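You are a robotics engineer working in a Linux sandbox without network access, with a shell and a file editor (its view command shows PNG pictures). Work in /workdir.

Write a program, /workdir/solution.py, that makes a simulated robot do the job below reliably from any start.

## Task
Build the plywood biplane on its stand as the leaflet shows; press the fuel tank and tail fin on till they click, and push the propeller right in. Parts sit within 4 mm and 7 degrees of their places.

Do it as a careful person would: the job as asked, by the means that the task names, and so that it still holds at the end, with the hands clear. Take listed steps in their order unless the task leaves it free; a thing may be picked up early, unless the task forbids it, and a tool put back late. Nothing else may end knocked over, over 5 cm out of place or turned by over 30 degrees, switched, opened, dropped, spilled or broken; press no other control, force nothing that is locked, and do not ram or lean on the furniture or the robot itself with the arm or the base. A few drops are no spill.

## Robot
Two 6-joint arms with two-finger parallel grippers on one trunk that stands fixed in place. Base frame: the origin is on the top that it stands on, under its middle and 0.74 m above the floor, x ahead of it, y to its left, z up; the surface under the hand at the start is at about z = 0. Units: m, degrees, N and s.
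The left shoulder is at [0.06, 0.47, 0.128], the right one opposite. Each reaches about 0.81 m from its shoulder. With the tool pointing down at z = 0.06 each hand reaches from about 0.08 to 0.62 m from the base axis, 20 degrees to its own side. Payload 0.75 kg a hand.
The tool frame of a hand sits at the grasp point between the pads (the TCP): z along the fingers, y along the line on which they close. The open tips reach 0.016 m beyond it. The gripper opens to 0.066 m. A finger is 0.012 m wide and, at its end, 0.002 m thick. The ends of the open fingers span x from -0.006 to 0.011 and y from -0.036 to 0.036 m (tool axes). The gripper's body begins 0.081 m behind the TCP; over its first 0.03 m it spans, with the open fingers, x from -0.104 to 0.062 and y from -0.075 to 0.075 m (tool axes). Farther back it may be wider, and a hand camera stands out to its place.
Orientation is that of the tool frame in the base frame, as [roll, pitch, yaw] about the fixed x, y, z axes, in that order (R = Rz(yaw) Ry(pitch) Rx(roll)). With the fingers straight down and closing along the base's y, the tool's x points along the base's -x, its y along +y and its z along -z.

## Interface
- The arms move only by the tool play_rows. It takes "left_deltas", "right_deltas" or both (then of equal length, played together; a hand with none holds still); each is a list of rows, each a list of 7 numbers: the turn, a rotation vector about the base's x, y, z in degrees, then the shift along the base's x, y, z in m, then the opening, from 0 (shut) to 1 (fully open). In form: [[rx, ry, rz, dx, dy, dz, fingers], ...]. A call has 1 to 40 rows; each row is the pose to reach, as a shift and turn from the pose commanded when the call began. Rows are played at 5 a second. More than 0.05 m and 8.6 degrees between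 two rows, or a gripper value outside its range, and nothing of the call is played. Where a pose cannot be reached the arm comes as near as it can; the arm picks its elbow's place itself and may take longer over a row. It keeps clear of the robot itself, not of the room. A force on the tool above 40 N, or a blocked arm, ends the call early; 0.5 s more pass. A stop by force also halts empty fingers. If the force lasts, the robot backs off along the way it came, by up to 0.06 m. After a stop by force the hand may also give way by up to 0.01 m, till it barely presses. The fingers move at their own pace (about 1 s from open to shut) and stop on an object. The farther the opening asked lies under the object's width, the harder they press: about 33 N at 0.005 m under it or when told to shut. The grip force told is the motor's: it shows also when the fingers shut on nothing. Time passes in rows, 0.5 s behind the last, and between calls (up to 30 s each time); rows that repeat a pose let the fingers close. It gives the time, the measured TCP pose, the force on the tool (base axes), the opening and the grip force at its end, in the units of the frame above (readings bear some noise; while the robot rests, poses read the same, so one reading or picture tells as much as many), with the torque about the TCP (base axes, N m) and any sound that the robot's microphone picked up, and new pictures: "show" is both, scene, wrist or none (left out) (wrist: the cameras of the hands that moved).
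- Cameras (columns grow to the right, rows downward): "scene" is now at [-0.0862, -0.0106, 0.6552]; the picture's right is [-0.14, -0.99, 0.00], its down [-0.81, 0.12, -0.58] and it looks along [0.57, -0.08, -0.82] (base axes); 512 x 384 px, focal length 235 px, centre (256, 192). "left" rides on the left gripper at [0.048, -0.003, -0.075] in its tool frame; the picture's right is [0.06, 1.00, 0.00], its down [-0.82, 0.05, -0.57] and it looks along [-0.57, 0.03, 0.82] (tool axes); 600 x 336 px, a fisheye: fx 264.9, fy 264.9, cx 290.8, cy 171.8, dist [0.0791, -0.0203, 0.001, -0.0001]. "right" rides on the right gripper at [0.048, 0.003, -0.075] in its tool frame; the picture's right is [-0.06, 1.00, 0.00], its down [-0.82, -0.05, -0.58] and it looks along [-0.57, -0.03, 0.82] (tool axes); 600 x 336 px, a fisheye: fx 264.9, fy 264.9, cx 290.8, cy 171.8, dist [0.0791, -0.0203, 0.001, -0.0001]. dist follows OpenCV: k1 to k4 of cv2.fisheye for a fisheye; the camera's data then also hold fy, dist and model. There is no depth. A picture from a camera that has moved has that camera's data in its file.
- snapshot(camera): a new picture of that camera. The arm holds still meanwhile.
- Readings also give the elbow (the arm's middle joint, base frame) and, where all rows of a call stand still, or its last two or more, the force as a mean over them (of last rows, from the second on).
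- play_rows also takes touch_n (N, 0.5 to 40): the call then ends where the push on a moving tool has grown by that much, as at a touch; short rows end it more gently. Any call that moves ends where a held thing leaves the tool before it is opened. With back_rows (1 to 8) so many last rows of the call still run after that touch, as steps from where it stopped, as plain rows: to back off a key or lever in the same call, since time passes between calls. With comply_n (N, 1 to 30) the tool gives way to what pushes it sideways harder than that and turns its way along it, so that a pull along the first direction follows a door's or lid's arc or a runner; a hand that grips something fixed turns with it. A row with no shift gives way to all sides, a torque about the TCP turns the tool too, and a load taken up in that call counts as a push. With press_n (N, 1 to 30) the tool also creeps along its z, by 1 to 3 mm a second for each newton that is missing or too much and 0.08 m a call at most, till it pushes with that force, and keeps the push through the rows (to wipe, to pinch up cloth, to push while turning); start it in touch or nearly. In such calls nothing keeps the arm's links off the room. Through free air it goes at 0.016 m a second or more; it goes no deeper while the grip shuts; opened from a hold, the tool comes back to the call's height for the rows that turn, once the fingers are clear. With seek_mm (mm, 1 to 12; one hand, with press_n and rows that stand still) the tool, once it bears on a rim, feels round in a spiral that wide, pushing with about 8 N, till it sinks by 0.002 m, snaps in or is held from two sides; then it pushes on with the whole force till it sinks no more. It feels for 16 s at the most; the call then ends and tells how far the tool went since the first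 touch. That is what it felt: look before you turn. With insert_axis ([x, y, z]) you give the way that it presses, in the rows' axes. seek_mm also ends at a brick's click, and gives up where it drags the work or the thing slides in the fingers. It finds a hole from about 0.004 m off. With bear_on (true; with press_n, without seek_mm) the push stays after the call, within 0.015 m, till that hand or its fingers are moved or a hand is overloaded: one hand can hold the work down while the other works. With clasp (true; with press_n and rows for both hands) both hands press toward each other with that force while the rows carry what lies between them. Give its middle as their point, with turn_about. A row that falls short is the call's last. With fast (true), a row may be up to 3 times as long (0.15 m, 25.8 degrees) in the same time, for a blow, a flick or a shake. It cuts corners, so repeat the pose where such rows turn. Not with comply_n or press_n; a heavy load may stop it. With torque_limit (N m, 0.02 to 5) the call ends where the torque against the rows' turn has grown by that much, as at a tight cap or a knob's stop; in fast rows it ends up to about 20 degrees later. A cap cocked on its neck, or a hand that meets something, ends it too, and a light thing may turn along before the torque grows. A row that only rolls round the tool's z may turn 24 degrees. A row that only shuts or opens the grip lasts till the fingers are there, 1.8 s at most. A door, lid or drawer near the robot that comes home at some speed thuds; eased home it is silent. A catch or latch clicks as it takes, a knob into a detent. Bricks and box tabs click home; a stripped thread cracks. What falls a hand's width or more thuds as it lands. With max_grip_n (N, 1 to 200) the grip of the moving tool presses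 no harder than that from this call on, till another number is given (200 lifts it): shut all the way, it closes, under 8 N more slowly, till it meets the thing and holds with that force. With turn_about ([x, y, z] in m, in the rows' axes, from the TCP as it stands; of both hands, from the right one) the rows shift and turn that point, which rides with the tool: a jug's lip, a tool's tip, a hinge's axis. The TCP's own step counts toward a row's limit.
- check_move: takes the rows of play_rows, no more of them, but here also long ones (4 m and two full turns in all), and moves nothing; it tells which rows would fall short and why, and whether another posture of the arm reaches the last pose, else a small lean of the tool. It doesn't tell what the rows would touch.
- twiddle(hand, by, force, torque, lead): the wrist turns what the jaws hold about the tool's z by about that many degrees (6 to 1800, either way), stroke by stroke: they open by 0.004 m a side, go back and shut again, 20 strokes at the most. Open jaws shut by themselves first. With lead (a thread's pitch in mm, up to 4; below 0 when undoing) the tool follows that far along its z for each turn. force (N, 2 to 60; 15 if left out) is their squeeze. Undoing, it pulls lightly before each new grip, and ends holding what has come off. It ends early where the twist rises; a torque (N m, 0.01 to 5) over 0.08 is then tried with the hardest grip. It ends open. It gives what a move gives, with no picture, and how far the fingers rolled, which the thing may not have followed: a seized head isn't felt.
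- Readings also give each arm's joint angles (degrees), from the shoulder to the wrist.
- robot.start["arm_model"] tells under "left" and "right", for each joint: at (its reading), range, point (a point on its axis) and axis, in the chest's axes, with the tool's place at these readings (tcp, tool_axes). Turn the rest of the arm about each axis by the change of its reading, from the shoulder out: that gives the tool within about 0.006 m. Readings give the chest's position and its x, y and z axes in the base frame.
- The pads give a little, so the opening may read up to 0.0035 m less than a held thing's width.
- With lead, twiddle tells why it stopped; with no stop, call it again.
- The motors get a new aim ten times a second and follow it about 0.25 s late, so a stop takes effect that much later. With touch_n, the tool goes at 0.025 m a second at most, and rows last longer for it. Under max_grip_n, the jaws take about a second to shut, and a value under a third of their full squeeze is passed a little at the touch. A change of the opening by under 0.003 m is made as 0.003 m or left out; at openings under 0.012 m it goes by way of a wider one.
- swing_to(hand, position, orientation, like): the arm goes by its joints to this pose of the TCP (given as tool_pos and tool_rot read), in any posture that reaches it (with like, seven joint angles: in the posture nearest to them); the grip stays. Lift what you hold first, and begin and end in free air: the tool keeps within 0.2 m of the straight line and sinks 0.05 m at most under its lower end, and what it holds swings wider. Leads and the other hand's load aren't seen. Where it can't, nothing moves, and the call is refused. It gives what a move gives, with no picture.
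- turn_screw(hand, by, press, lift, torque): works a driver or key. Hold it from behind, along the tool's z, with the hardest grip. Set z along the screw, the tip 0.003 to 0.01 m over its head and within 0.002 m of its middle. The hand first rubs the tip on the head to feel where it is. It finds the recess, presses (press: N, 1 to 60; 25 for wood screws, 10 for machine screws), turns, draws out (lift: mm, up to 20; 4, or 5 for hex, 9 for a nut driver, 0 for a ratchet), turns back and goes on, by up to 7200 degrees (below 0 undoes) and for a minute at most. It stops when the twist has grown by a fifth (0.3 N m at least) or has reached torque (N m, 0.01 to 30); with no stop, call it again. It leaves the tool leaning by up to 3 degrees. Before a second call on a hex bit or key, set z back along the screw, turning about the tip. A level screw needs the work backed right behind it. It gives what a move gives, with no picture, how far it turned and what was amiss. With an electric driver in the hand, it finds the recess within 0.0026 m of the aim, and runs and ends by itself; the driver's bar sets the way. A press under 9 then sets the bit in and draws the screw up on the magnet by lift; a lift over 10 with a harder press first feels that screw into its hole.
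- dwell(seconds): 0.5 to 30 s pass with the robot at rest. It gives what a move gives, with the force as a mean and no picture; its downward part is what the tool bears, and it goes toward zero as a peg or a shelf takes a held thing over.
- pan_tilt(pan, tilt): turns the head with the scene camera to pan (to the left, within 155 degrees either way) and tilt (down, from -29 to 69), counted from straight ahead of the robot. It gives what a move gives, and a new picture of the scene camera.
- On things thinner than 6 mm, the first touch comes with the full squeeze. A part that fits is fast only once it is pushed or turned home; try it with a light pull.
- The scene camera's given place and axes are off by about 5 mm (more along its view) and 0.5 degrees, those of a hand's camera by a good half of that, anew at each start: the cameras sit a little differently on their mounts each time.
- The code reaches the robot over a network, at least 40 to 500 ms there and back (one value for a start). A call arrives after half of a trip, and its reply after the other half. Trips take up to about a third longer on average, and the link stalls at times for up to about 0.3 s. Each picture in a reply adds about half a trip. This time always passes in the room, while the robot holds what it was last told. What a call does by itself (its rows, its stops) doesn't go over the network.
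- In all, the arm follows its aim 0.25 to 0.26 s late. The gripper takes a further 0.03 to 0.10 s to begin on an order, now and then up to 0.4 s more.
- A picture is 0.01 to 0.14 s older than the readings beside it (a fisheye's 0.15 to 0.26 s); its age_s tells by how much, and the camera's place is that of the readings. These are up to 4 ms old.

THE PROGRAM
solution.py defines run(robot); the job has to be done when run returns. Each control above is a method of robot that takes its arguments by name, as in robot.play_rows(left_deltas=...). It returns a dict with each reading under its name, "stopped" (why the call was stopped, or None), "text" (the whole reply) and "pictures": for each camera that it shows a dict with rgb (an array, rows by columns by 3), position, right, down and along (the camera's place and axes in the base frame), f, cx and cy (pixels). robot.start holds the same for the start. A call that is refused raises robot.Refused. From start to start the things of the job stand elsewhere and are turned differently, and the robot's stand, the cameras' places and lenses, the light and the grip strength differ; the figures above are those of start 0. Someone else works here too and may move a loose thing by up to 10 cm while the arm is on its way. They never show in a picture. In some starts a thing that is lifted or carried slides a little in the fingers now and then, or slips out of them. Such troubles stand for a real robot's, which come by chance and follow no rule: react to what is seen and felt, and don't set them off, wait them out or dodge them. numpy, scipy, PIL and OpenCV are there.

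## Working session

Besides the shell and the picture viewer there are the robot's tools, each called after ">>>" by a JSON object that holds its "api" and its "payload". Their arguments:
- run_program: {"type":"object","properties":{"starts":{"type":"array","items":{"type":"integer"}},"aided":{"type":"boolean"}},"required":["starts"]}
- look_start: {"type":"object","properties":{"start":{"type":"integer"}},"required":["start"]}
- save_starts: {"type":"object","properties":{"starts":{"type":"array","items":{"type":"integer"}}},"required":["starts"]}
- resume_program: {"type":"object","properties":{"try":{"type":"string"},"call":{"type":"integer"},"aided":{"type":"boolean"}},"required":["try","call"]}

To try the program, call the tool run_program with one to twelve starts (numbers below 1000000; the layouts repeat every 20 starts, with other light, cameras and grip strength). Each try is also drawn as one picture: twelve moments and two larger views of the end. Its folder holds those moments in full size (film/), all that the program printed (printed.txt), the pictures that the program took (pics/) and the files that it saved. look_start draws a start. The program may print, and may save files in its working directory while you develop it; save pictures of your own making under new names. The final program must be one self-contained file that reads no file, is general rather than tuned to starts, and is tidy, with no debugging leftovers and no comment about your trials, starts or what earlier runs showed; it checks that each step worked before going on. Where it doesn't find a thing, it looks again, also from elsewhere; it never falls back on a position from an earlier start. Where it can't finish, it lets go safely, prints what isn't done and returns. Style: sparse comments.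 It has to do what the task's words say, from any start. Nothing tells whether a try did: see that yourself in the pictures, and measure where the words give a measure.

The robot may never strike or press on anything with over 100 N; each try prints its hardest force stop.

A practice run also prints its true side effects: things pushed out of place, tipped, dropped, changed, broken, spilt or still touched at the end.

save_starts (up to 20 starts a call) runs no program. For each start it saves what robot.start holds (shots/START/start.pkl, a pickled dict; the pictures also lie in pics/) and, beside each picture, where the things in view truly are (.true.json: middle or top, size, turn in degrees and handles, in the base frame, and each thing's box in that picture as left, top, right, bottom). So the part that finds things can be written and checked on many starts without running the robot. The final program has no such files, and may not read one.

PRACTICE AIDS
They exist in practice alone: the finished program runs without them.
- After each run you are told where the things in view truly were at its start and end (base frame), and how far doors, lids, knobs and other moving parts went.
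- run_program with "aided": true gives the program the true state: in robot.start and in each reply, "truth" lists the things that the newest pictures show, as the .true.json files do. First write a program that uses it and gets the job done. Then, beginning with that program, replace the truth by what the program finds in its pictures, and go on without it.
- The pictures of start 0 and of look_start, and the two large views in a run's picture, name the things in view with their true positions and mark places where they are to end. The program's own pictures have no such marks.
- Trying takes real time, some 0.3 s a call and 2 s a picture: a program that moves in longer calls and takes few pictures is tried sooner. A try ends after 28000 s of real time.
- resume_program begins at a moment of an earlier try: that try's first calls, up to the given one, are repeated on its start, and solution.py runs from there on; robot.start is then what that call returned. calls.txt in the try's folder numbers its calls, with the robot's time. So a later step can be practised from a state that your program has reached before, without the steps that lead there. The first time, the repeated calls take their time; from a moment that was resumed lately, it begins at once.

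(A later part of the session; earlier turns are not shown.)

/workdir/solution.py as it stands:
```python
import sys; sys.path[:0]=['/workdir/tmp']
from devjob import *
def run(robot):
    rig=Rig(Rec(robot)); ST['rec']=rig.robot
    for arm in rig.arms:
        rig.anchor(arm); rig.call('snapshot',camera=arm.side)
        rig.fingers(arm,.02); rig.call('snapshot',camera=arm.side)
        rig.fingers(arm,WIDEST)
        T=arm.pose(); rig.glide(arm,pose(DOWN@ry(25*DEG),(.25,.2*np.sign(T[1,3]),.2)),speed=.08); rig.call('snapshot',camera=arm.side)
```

```bash
cd /workdir; ls; ls src tmp; wc -l src/*.py; cat /tmp/a.txt | tail -40; cat tmp/dev_solution.py; cat tmp/bundle.py
```

```text
lib
pics
runs
shots
solution.py
src
src_023
src_026
start0
tmp
src:
__pycache__
a_kin.py
b_geo.py
c_parts.py
d_world.py
e_arm.py
f_rig.py
g_plan.py
h_find.py
i_job.py

tmp:
P.json
P1.json
__pycache__
a.png
a.txt
b.png
b.txt
b1.png
b2.png
ba.py
ba1.pkl
boot.py
bundle.py
cams.pkl
case_019_start0_35.pkl
case_019_start0_37.pkl
case_019_start0_54.pkl
case_019_start7_28.pkl
cl.py
cm.py
cm2.py
cm3.py
cm4.py
cm_s.pkl
col.py
dev.py
dev_solution.py
devjob.py
e30.py
e31.py
e32.py
e33.py
ed.py
ev.sh
ex2.py
f2.py
f3.py
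fake.py
ft.py
fv.py
h1.py
i_job_old.py
j1.py
j2.py
k.py
lg.sh
ll.sh
lv.py
m0.png
m1.png
m2.png
m3.png
mm.py
models.py
mont.py
o.png
o1.png
o2.png
oor.py
ov.py
p1.py
p27.py
p28.py
p29.py
p30.py
q.py
r1.py
reach.py
rec.py
rectify.py
s1.py
s2.py
s3.py
sag.pkl
sag.py
sag2.py
smoke.py
snd.py
t1.py
t10.py
t11.py
t2.py
t20.py
t21.py
t22.py
t23.py
t24.py
t25.py
t26.py
t27.py
t28.py
t29.py
t3.py
t4.py
t5.py
t6.py
t7.py
t8.py
t9.py
v.py
w_start60
wall.py
   136 src/a_kin.py
   161 src/b_geo.py
    78 src/c_parts.py
   346 src/d_world.py
    52 src/e_arm.py
   221 src/f_rig.py
   237 src/g_plan.py
   358 src/h_find.py
   602 src/i_job.py
  2191 total
strut [-1.  0.  0.]  2:5 1:3 1:3 1:3 1:3 1:4 1:3 1:4 1:5 t4
strut [1. 0. 0.]  1:4 1:3 1:6 2:6 1:3 1:9 1:5 1:3 1:5 t5
strut [-0. -1.  0.]  1:3 1:4 1:3 1:5 1:2 2:4 1:3 2:5 1:2 t6
strut [-0.  1. -0.]  1:5 2:4 1:2 2:5 1:2 2:4 2:5 1:5 1:4 t9
strut [-0. -0.  1.]  1:0 1:0 1:0 1:1 1:0 1:0 1:0 1:0 1:0 t5
strut [-0.  0. -1.]  1:3 1:2 1:2 1:3 1:2 1:2 1:4 1:2 1:3 t3
tailplane [-0. -0.  1.]  1:4 1:3 pinch[42,-11] 1:3 2:12 2:13 2:12 2:17 1:3 t5
tailplane [-0. -0. -1.]  1:5 tight[45,-16] 1:5 1:5 2:12 2:12 1:5 pinch[39,-1] 1:6 t4
tailplane [-0. -1.  0.]  2:8 2:12 2:7 2:7 2:7 2:8 NONE[34,4] 2:16 tight[45,-5] t10
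tailplane [ 0.  1. -0.]  2:7 2:6 2:6 2:6 1:8 2:6 2:6 2:7 2:6 t8
tailplane [0.5 0.9 0. ]  1:6 2:7 2:15 2:6 2:6 2:6 2:6 1:10 2:6 t7
tailplane [-0.5  0.9 -0. ]  2:6 1:8 2:6 2:6 2:6 1:7 2:6 2:6 1:6 t7
lower wing [0. 0. 1.]  1:1 1:1 1:1 1:2 1:2 1:2 1:1 1:1 1:1 t11
lower wing [ 0.  0. -1.]  1:4 1:3 1:3 1:3 1:3 1:4 1:3 1:4 1:3 t13
import sys; sys.path[:0]=['/workdir/tmp']
from devjob import *
def run(robot):
    main(begin(robot))
import glob,re,sys
out=''
for f in sorted(glob.glob('/workdir/src/[a-i]_*.py')):
    s=open(f).read(); s=re.sub(r'^from [a-i]_\w+ import \*\n','',s); out+=('\n\n' if out else '')+s.rstrip('\n')+'\n'
open(sys.argv[1] if len(sys.argv)>1 else '/workdir/solution.py','w').write(out); print(len(out.split('\n')),'lines')
```

```bash
cd /workdir; cat src/c_parts.py src/g_plan.py
```

```text
from b_geo import *
# ---------------------------------------------------------------- the kit (mm; x along the span, y to the tail, z up)

def rect(w, h, x=0, y=0):
    return [(x - w / 2, y - h / 2), (x + w / 2, y - h / 2), (x + w / 2, y + h / 2), (x - w / 2, y + h / 2)]


def rounded(w, h, r, y=0, steps=3):
    return [(sx * (w / 2 - r) + r * np.cos(a), y + sy * (h / 2 - r) + r * np.sin(a))
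            for k, (sx, sy) in enumerate([(1, 1), (-1, 1), (-1, -1), (1, -1)]) for a in (k + np.arange(steps + 1) / steps) * np.pi / 2]


def disc(r, steps, y):
    return [(r * np.cos(a), y + r * np.sin(a)) for a in np.arange(steps) * 2 * np.pi / steps]


def mirrored(half):
    return half + [(-x, y) for x, y in half[::-1] if x]


def tab(a, b, top):
    return [(a, top - 1.25), (a + 1.25, top), (b - 1.25, top), (b, top - 1.25)]


def block(x, y, z, material='dark'):
    return Hull([(a, b, c) for a in x for b in y for c in z], material)


def wing(span, chord, corner, colour):
    slots = [rect(SLOT, 20), rect(SLOT, 26, 78), rect(SLOT, 26, -78)]
    return Shape(Prism('z', 0, 6, [rounded(span, chord, corner), *slots], colour))


def finger(sign):
    blade = [(x, sign * y, z) for x, y, z in [(-.9, 0, 16), (8.9, 0, 16), (8.9, 2, 16), (-.9, 2, 16),
                                              (-19.6, 5.2, -37), (20.8, 5.2, -37), (20.8, 20.4, -37), (-19.6, 20.4, -37)]]
    knuckle = [(x, sign * y, z) for x, z in [(-19, -37), (22, -37), (29, -43), (30, -52), (25, -60), (22, -82), (-22, -82), (-26, -58)] for y in (5.5, 24)]
    shape = Shape(Hull(blade, 'dark', quiet=False), Hull(knuckle, 'dark'))
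    shape.crease[:] = False
    return shape


SLOT = 6.3
BLADE = [(0, 0), (5, 1.35), (8.3, 4), (22, 2), (38, 5), (42, 10), (38, 15), (22, 18), (8.3, 16), (5, 18.65), (0, 20)]
SHAPES = {
    'stand': Shape(Prism('z', 1.8, 20, [rounded(124, 184, 14), rect(24.2, SLOT, 0, -26)], 'green'),
                   Prism('x', -6, 6, [[(60, 20), (82, 20), (77, 82), (65, 82)]], 'green')),
    'wing board': Shape(Prism('z', 0, 16, [rounded(260, 200, 6)], 'grey')),
    'fuselage board': Shape(Prism('z', 0, 16, [rounded(250, 190, 6), rect(24, 6, -66, -48), rect(6, 26, 16.5, -46), rect(6, 26, 54.5, -46)], 'grey'),
                            Prism('x', 76, 90, [[(-40, 16), (-20, 16), (-20, 50), (-26, 50), (-26, 40), (-34, 40), (-34, 50), (-40, 50)]], 'ply', quiet=True),
                            block((93, 105), (-36, -24), (16, 33), 'ply'), block((-54, -34), (49, 55), (16, 29), 'ply'),
                            block((45, 61), (44, 60), (16, 33), 'ply')),
    'leaflet': Shape(Prism('x', -210, 210, [[(-96, 0), (96, 0), (70, 265), (60, 265)]], 'white', 'white'), step=15 * MM),
    'undercarriage': Shape(
        Prism('y', -3, 3, [mirrored([(12, 0), (12, 12), (17, 12), (17, 23), (38, 23), (38, 33), (13.4, 46)]), [(-15.4, 31), (15.4, 31), (0, 40.3)]], 'ply'),
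        Prism('z', 46, 52, [rounded(30, 36, 3.2, steps=2)], 'ply'),
        Prism('x', -3, 3, [[(-10, 52), *tab(-10, 10, 71), (10, 52)]], 'ply'),
        *[Prism('x', x, x + 6, [disc(15, 20, 28)], 'dark', 'dark') for x in (38, -44)],
        *[Prism('x', x, x + 2, [disc(5, 8, 28)], 'red', quiet=True) for x in (44, -46)]),
    'lower wing': wing(204, 42, 17, 'yellow'),
    'upper wing': wing(240, 48, 20.5, 'red'),
    'fuselage': Shape(
        Prism('x', -9.25, 9.25, [[(-83.5, 28.7), (-72.8, 34.7), (-2.9, 34.7), (1.1, 25.7), (17.1, 25.7), (21.1, 32.7), (49.2, 25.7), (83.2, 25.7),
                                  (83.2, 16), (58, 16), (1.5, 0), (-61.5, 0), (-74.8, 2), (-83.5, 9.8)]], 'red'),
        Prism('x', -3, 3, [[(-50.5, 34.7), (-45, 51.9), (-38.9, 51.9), *tab(-38.9, -18.9, 70), (-18.9, 51.9), (-12.8, 51.9), (-7.2, 34.7)]], 'ply'),
        Prism('x', -3, 3, [[(60.1, 25.7), *tab(60.1, 76.1, 43.7), (76.1, 25.7)]], 'ply')),
    'strut': Shape(Prism('x', -3, 3, [mirrored([(11.8, 0), (13, 1.2), (13, 6), (18, 6), (18, 16.5), (6, 32), (18, 47.5), (18, 58), (13, 58), (13, 62.8), (11.8, 64)]),
                                      [(-10, 51.8), (10, 51.8), (0, 37)], [(-10, 12.2), (10, 12.2), (0, 27)]], 'ply')),
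    'tailplane': Shape(Prism('z', 0, 6, [mirrored([(9.2, -17), (40, -1), (44, 7), (40, 17)]), rect(SLOT, 16)], 'yellow')),
    'tank': Shape(Prism('z', 0, 12.8, [rounded(20, 36, 6.5), rect(SLOT, 20)], 'blue', 'blue')),
    'fin': Shape(Prism('z', 0, 12.9, [rounded(16, 28, 3, -1.2, 2), rect(SLOT, 16, 0, -1.2)], 'white', 'white'),
                 Prism('x', -3, 3, [[(-13.9, 12.9), (1.9, 41), (10.9, 42.8), (15.8, 35.8), (12.7, 12.9)]], 'white', 'white')),
    'propeller': Shape(Prism('y', -11.5, -5.5, [mirrored(BLADE)], 'edge'), Prism('y', -5.5, 17, [disc(2.8, 12, 10)], 'brass', 'brass'),
                       Hull([(x, y, z) for r, y in ((8, -11.5), (7, -14), (3, -17.5)) for x, z in disc(r, 10, 10)], 'red')),
}
FINGERS, PAD = (finger(1), finger(-1)), np.array([4, 0, 12]) * MM
PALM = Shape(block((-26, 26), (-76, 76), (-112, -81)), block((-30, 30), (-30, 30), (-200, -112)),
             block((-105, -26), (-26, 26), (-135, -72)), block((26, 63), (-14, 14), (-95, -76)), step=8 * MM)
from f_rig import *
# ---------------------------------------------------------------- grips

class Part:
    """Where a part goes on the stand, on what, and how; and where it can be gripped.

    Its mouth is the middle of the joint's leading face, of the given size; it slides on by its depth.
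    A site is (axis along which the fingers close, width, middle, cost of fitting the part with that grip).
    Its spot is (point, axes along which the fingertips may be open, opening) for pressing it down.
    """

    def __init__(self, place, on, depth, mouth, size, male, spot, sites, alike=(pose(),), axes=np.eye(3)):
        self.place, self.depth, self.size = pose(p=np.array(place) * MM), depth * MM, np.array(size) * MM
        self.mouth, self.on, self.male, self.sites, self.alike = pose(axes, np.array(mouth) * MM), on, male, sites, alike
        self.out, self.spot = axes[:, 2], spot


def wing_sites(chord):
    return ([(Y, chord, (x, 0, z), abs(x) / 20 + abs(z - 3) / 4) for x in (0, -25, 25, -55, 55) for z in (.7, 3, 5.3)]
            + [(Z, 6, (15, y * (chord / 2 - 7), 3), 12) for y in (-1, 1)])


def likes(height=None, ends=True):
    """The turns that leave a part looking the same: end for end, and upside down."""
    return [A @ B for A in (pose(), pose(rz(np.pi)))[:1 + ends] for B in [pose()] + ([pose(ry(np.pi), height * MM * Z)] if height else [])]


PARTS = {
    'undercarriage': Part((0, -26, 8), 'stand', 12, (0, 0, 0), (24, 6), True, ((0, 0, 71), (X, Y), 0),
                          [(X, 6, (0, 0, 60), 0), (Y, 20, (0, 0, 60), .5), (X, 30, (0, 0, 49), .3), (Y, 36, (0, 0, 49), .3),
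                           (Y, 6, (0, 0, 20), 1), (Y, 6, (23, 0, 30), 2), (Y, 6, (-23, 0, 30), 2)], likes()),
    'lower wing': Part((0, -26, 60), 'undercarriage', 19, (0, 0, 0), (6, 19), False, ((0, 0, 6), (X,), 18), wing_sites(42), likes(6)),
    'fuselage': Part((0, 2.9, 66), 'undercarriage', 13, (0, -28.9, 0), (6, 19), False, ((0, 9, 25.7), (X, Y), 0),
                     [(X, 18.5, (0, y, z), abs(y + 25) / 25) for y, z in ((-62, 22), (-29, 24), (-10, 22), (10, 17), (35, 20))] + [(X, 6, (0, -28.9, 46), .7)]),
    'strut': Part((78, -26, 60), 'lower wing', 6, (0, 0, 0), (6, 25), True, ((0, 0, 64), (Y,), 0),
                  [(X, 6, (0, 0, 54), .5), (Y, 36, (0, 0, 52), .3), (X, 6, (0, 0, 32), 0), (Y, 36, (0, 0, 12), .3), (X, 6, (0, 0, 10), 3)], likes(64)),
    'upper wing': Part((0, -26, 118), 'fuselage', 18, (0, 0, 0), (6, 19), False, ((0, 0, 6), (X,), 22), wing_sites(48), likes(6)),
    'tank': Part((0, -26, 124), 'fuselage', 12, (0, 0, 0), (6, 19), False, ((0, 0, 12.8), (Y,), 26),
                 [(X, 20, (0, y, z), abs(y) / 9) for y in (0, -9, 9) for z in (4.3, 8.5)] + [(Y, 36, (0, 0, z), .3) for z in (4.3, 8.5)]
                 + [(Z, 12.8, (0, y, 6.4), 9) for y in (-12, 12)], likes(12.8)),
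    'tailplane': Part((0, 71, 91.7), 'fuselage', 18, (0, 0, 0), (6, 15), False, ((0, 0, 6), (X,), 16),
                      [(Y, 34, (0, 0, z), 0) for z in (.7, 5.3)] + [(Z, 6, (x, 9, 3), 3) for x in (-28, 28)], likes(6, False)),
    'fin': Part((0, 72.2, 97.7), 'fuselage', 12, (0, -1.2, 0), (6, 15), False, ((0, 5.5, 41.8), (Y,), 0),
                [(X, 6, (0, 2, 21.5), 0), (Y, 28, (0, -1.2, 8.5), .3), (X, 16, (0, -1.2, 8.5), .3), (X, 6, (0, 7, 33), 1)]),
    'propeller': Part((0, -75, 76), 'fuselage', 22, (0, 17, 10), (5, 5), True, None,
                      [(Y, 6, (x, -8.5, 10), abs(x) / 12 - 1.5) for x in (-19, 19, -32, 32)] + [(Z, 16, (x, -8.5, 10), 1) for x in (-22, 22)]
                      + [(Z, 15, (0, -12.5, 10), 1)], likes(20, False), rx(np.pi / 2)),
}
SNAPPING = 'tank', 'fin'


class Grip:
    """A pose of the tool in a part's frame."""

    def __init__(self, T, width, cost, margin=16 * MM, askew=0):
        self.T, self.width, self.cost, self.askew = T, width, cost, askew
        self.opening = min(width + margin, WIDEST)


def backed(T, distance):
    return T @ pose(p=-distance * Z)


def grounded(name, start, grip, height):
    """The tool's pose for a grip on a loose part; fingertips that come near its underside are set at this height over it."""
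    T = start @ grip.T
    low = min(apply(B, s.corners)[:, 2].min() for s, B in hand(T, grip.opening)[:2]) - apply(start, SHAPES[name].corners)[:, 2].min()
    return shifted(T, (height - low) * Z * (abs(low) < 3.5 * MM))


@functools.cache
def grips(name, tight=False):
    """The grips on a part. Those for tight places open less, and may be askew."""
    found, body = [], [(SHAPES[name], pose())]
    for (axis, width, middle, cost), angle, sign in itertools.product(PARTS[name].sites, range(-165, 181, 15), (1, -1)):
        approach = turn(axis * angle * DEG) @ (X if axis[2] else -Z)
        frame = pose(np.c_[np.cross(sign * axis, approach), sign * axis, approach], np.array(middle) * MM)
        if gap(hand(frame @ pose(p=-PAD), (width + 5) * MM), body, 2 * MM) >= 1.5 * MM:
            for askew in (0, -8, 8) if tight else (0,):
                grip = Grip(frame @ pose(rx(askew * DEG)) @ pose(p=-PAD), width * MM, cost, (8 if tight else 16) * MM, abs(askew))
                if gap(hand(grip.T, grip.opening)[:2] + hand(backed(grip.T, 12 * MM), grip.opening)[:2], body, 2 * MM) >= 1.5 * MM:
                    found.append(grip)
    return found


def awkwardness(q):
    a = q / DEG
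    return (max(55 - a[2], 0) / 25) ** 2 + (max(a[2] - 140, 0) / 20) ** 2 + (a[3] / 130) ** 2 + (max(35 - a[4], a[4] - 105, 0) / 18) ** 2 + (a[5] / 160) ** 4


def strain(arm, poses):
    """How awkward these poses are, one after the other; infinite if the arm can't take them."""
    qs = np.array([ik(arm.side, T) for T in poses])
    if not reachable(qs) or np.ptp(qs, axis=0).max() > 60 * DEG:
        return np.inf
    return max(awkwardness(q) for q in qs)


def tilted(part, corner, amount):
    """The part's pose, in its own frame, with one corner of the joint leading."""
    angles = np.where(part.size < 10 * MM, 10, 6) * corner * amount * DEG * (.7 if part is PARTS['upper wing'] else 1)
    pivot = part.mouth @ pose(p=np.r_[corner * part.size / 2, 0])
    return pivot @ pose(turn([-angles[1], angles[0], 0])) @ inv(pivot)


CORNERS = np.array([(1, 1), (-1, -1), (1, -1), (-1, 1)])


class Planner:
    """Chooses arms and grips that take a part from where it is to its place."""

    def __init__(self, rig, thing, goal, obstacles=None):
        self.rig, self.thing, self.start, self.goal, self.part = rig, thing, thing.pose(), goal, PARTS[thing.name]
        self.obstacles = obstacles or rig.world.bodies(thing, *rig.arms)
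        self.slack = 2.5 * MM * (thing.parent in rig.arms and not obstacles)

    def cramp(self, arm, poses, width, least):
        room = .008
        for T in poses:
            room = self.rig.room(arm, ik(arm.side, T), self.obstacles, room, width)
            if room < least - self.slack:
                return np.inf
        return (1 - room / .008) ** 2 * 2

    def picking(self, arm, grip):
        T = self.start @ grip.T
        cost = np.inf if T[2, 2] > .05 else strain(arm, [T, backed(T, .05), shifted(T, .04 * Z)]) * .6 + (1 + T[2, 2]) * 1.5
        if cost == np.inf:
            return cost
        if self.thing.parent in (None, *self.rig.arms):
            T = grounded(self.thing.name, self.start, grip, 2 * MM)
        return cost + self.cramp(arm, [T, backed(T, .02), backed(T, .05)], grip.opening, 1.2 * MM)

    def blinded(self, arm, poses):
        """The cost of something coming close in front of the camera."""
        eyes = np.array([apply(T, arm.camera.T[:3, 3]) for T in poses])
        return 7 * (1 - min(shape.nearest(apply(inv(B), eyes), .04) for shape, B in self.obstacles) / .04)

    def corners(self, arm, grip, goal):
        entry = goal @ pose(p=self.part.out * self.part.depth)
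        found = []
        for corner in CORNERS:
            T = entry @ tilted(self.part, corner, 1) @ grip.T
            # Feeling upward for the hole in the nose would lift the model out of its joints.
            cost = strain(arm, [T, goal @ grip.T, shifted(T, goal[:3, :3] @ self.part.out * .02)]) + 3 * (self.part.mouth[2, :2] @ corner > .5)
            if cost < np.inf:
                found.append((cost + self.cramp(arm, [T], grip.width, 2 * MM) + self.blinded(arm, [T, goal @ grip.T]), corner))
        return sorted((f for f in found if f[0] < np.inf), key=lambda f: f[0])

    def seating(self, arm, grip, alike):
        """The cost of fitting the part with this grip, turned as one of its likes."""
        T = self.goal @ alike @ grip.T
        if T[2, 2] > .05 or strain(arm, [T, backed(T, .04)]) == np.inf:
            return np.inf
        cost = grip.cost + (1 + T[2, 2]) * 3 + 2 * (alike[2, 2] < 0)
        cost += self.cramp(arm, [T], grip.width + 5 * MM, .5 * MM)
        cost += cost < np.inf and self.cramp(arm, [backed(T, .015), backed(T, .04)], grip.width + 10 * MM, 2 * MM)
        corners = self.corners(arm, Grip(alike @ grip.T, grip.width, 0), self.goal) if cost < np.inf else []
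        return cost + corners[0][0] + .2 * (4 - len(corners)) if corners else np.inf

    def best_seating(self, arm, grip):
        return min(((self.seating(arm, grip, alike), alike) for alike in self.part.alike), key=lambda s: s[0])

    @staticmethod
    def apart(first, second):
        """Whether two hands can hold the part together, and come and go."""
        a, b = first.T, second.T
        if a[:3, 2] @ b[:3, 2] > .5:
            return False
        holding = hand(a, first.width), hand(b, second.width)
        moving = [hand(g.T, g.width + .012) + hand(backed(g.T, .02), g.width + .012) for g in (first, second)]
        return all(gap(x, y, .006) >= .005 for x, y in ((moving[0], holding[1]), (moving[1], holding[0])))

    def meeting(self, giver, first, second):
        """A pose of the part at which one hand can pass it to the other."""
        taker, rng = self.rig.other(giver), np.random.default_rng(0)
        across = unit(first.T[:3, 2] - second.T[:3, 2]) * (1 if giver.side == 'right' else -1)
        base = turn(unit(np.cross(across, Y)) * np.arccos(np.clip(across @ Y, -1, 1)))
        middle, options = (first.T[:3, 3] + second.T[:3, 3]) / 2, []
        for _ in range(500):
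            R = turn(rng.normal(size=3) * .35) @ ry(rng.uniform(-np.pi, np.pi)) @ base
            spot = rng.uniform([.12, -.25, .07], [.42, .25, .26])
            H = pose(R, spot - R @ middle)
            cost = strain(giver, [H @ first.T, backed(H @ first.T, .04)])
            cost += cost < np.inf and strain(taker, [H @ second.T, backed(H @ second.T, .05)])
            if cost < np.inf:
                options.append((cost * .5 + spot[2] * 6 + 1.5 * np.exp(-(norm(spot[:2] - self.goal[:2, 3]) / .13) ** 2), H))
        for cost, H in sorted(options, key=lambda o: o[0])[:60]:
            qs = [ik(giver.side, H @ first.T), ik(taker.side, H @ second.T)]
            if all(self.rig.room(arm, ik(arm.side, T), self.obstacles, .021, WIDEST, load, q) > .02 for arm, T, load, q in (
                    (giver, H @ first.T, (self.thing.shape, inv(first.T)), None), (giver, backed(H @ first.T, .05), None, qs[1]),
                    (taker, H @ second.T, None, None), (taker, backed(H @ second.T, .05), None, qs[0]))):
                return cost, H
        return np.inf, None

    def picks(self, tight, avoid=()):
        """The ways to pick the part up as (cost, arm, grip), the best first."""
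        self.rig.boldness = 6 * MM * tight
        found = [(self.picking(arm, grip) + grip.askew / 8 + avoid.count((arm, grip)), arm, grip)
                 for arm in self.rig.arms for grip in grips(self.thing.name, tight)]
        return sorted((f for f in found if f[0] < np.inf), key=lambda f: f[0])

    def pinches(self):
        """Some rough grips from above, wherever the fingers can span the part, as (arm, grip)."""
        skin, centre, found = apply(self.start, self.thing.shape.skin), self.thing.centre(), []
        for point, yaw, lean in itertools.product([centre, *(.4 * centre + .6 * skin[::len(skin) // 15])], range(0, 360, 15), (-20, 0, 20)):
            R, local = rz(yaw * DEG) @ DOWN @ ry(lean * DEG), (skin - point) @ rz(yaw * DEG)
            span = local[abs(local[:, 0]) < 8 * MM, 1]
            if len(span) and np.ptp(span) < .057:
                middle = np.r_[(point + R[:, 1] * (span.min() + span.max()) / 2)[:2], skin[:, 2].min() + 7 * MM]
                T = pose(R, middle - R @ PAD)
                found += [(norm(middle - centre) / .005 + np.ptp(span) / .02 + strain(arm, [T]), arm, Grip(inv(self.start) @ T, np.ptp(span), 0, 9 * MM))
                          for arm in self.rig.arms]
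        return list(itertools.islice(((arm, grip) for _, arm, grip in sorted(found, key=lambda f: f[0]) if self.picking(arm, grip) < np.inf
                                      and gap(hand(grip.T, grip.opening), [(self.thing.shape, pose())], MM) >= MM), 8))

    def ends(self):
        found = [(self.best_seating(arm, grip)[0], arm, grip) for arm in self.rig.arms for grip in grips(self.thing.name)]
        return [f for f in found if f[0] < np.inf]

    def plan(self, starts):
        """The least cost from one of the starts on, and a list of (arm, grip, where that grip is taken)."""
        plans = [(cost + self.best_seating(arm, grip)[0], [(arm, grip, None)]) for cost, arm, grip in starts]
        best = min(plans, key=lambda p: p[0], default=(np.inf, None))
        if best[0] > 7 and starts:
            pairs = sorted(((a[0] + b[0] + 3, a, b) for a in starts for b in self.ends if a[1] is not b[1]), key=lambda p: p[0])
            tried = 0
            for cost, (_, giver, first), (_, taker, second) in pairs[:1500]:
                if cost + 1.5 > best[0] or tried > 25:
                    break
                if self.apart(first, second):
                    tried += 1
                    extra, H = self.meeting(giver, first, second)
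                    if cost + extra < best[0]:
                        best = cost + extra, [(giver, first, None), (taker, second, H)]
        return best if best[0] < np.inf else (np.inf, None)
```

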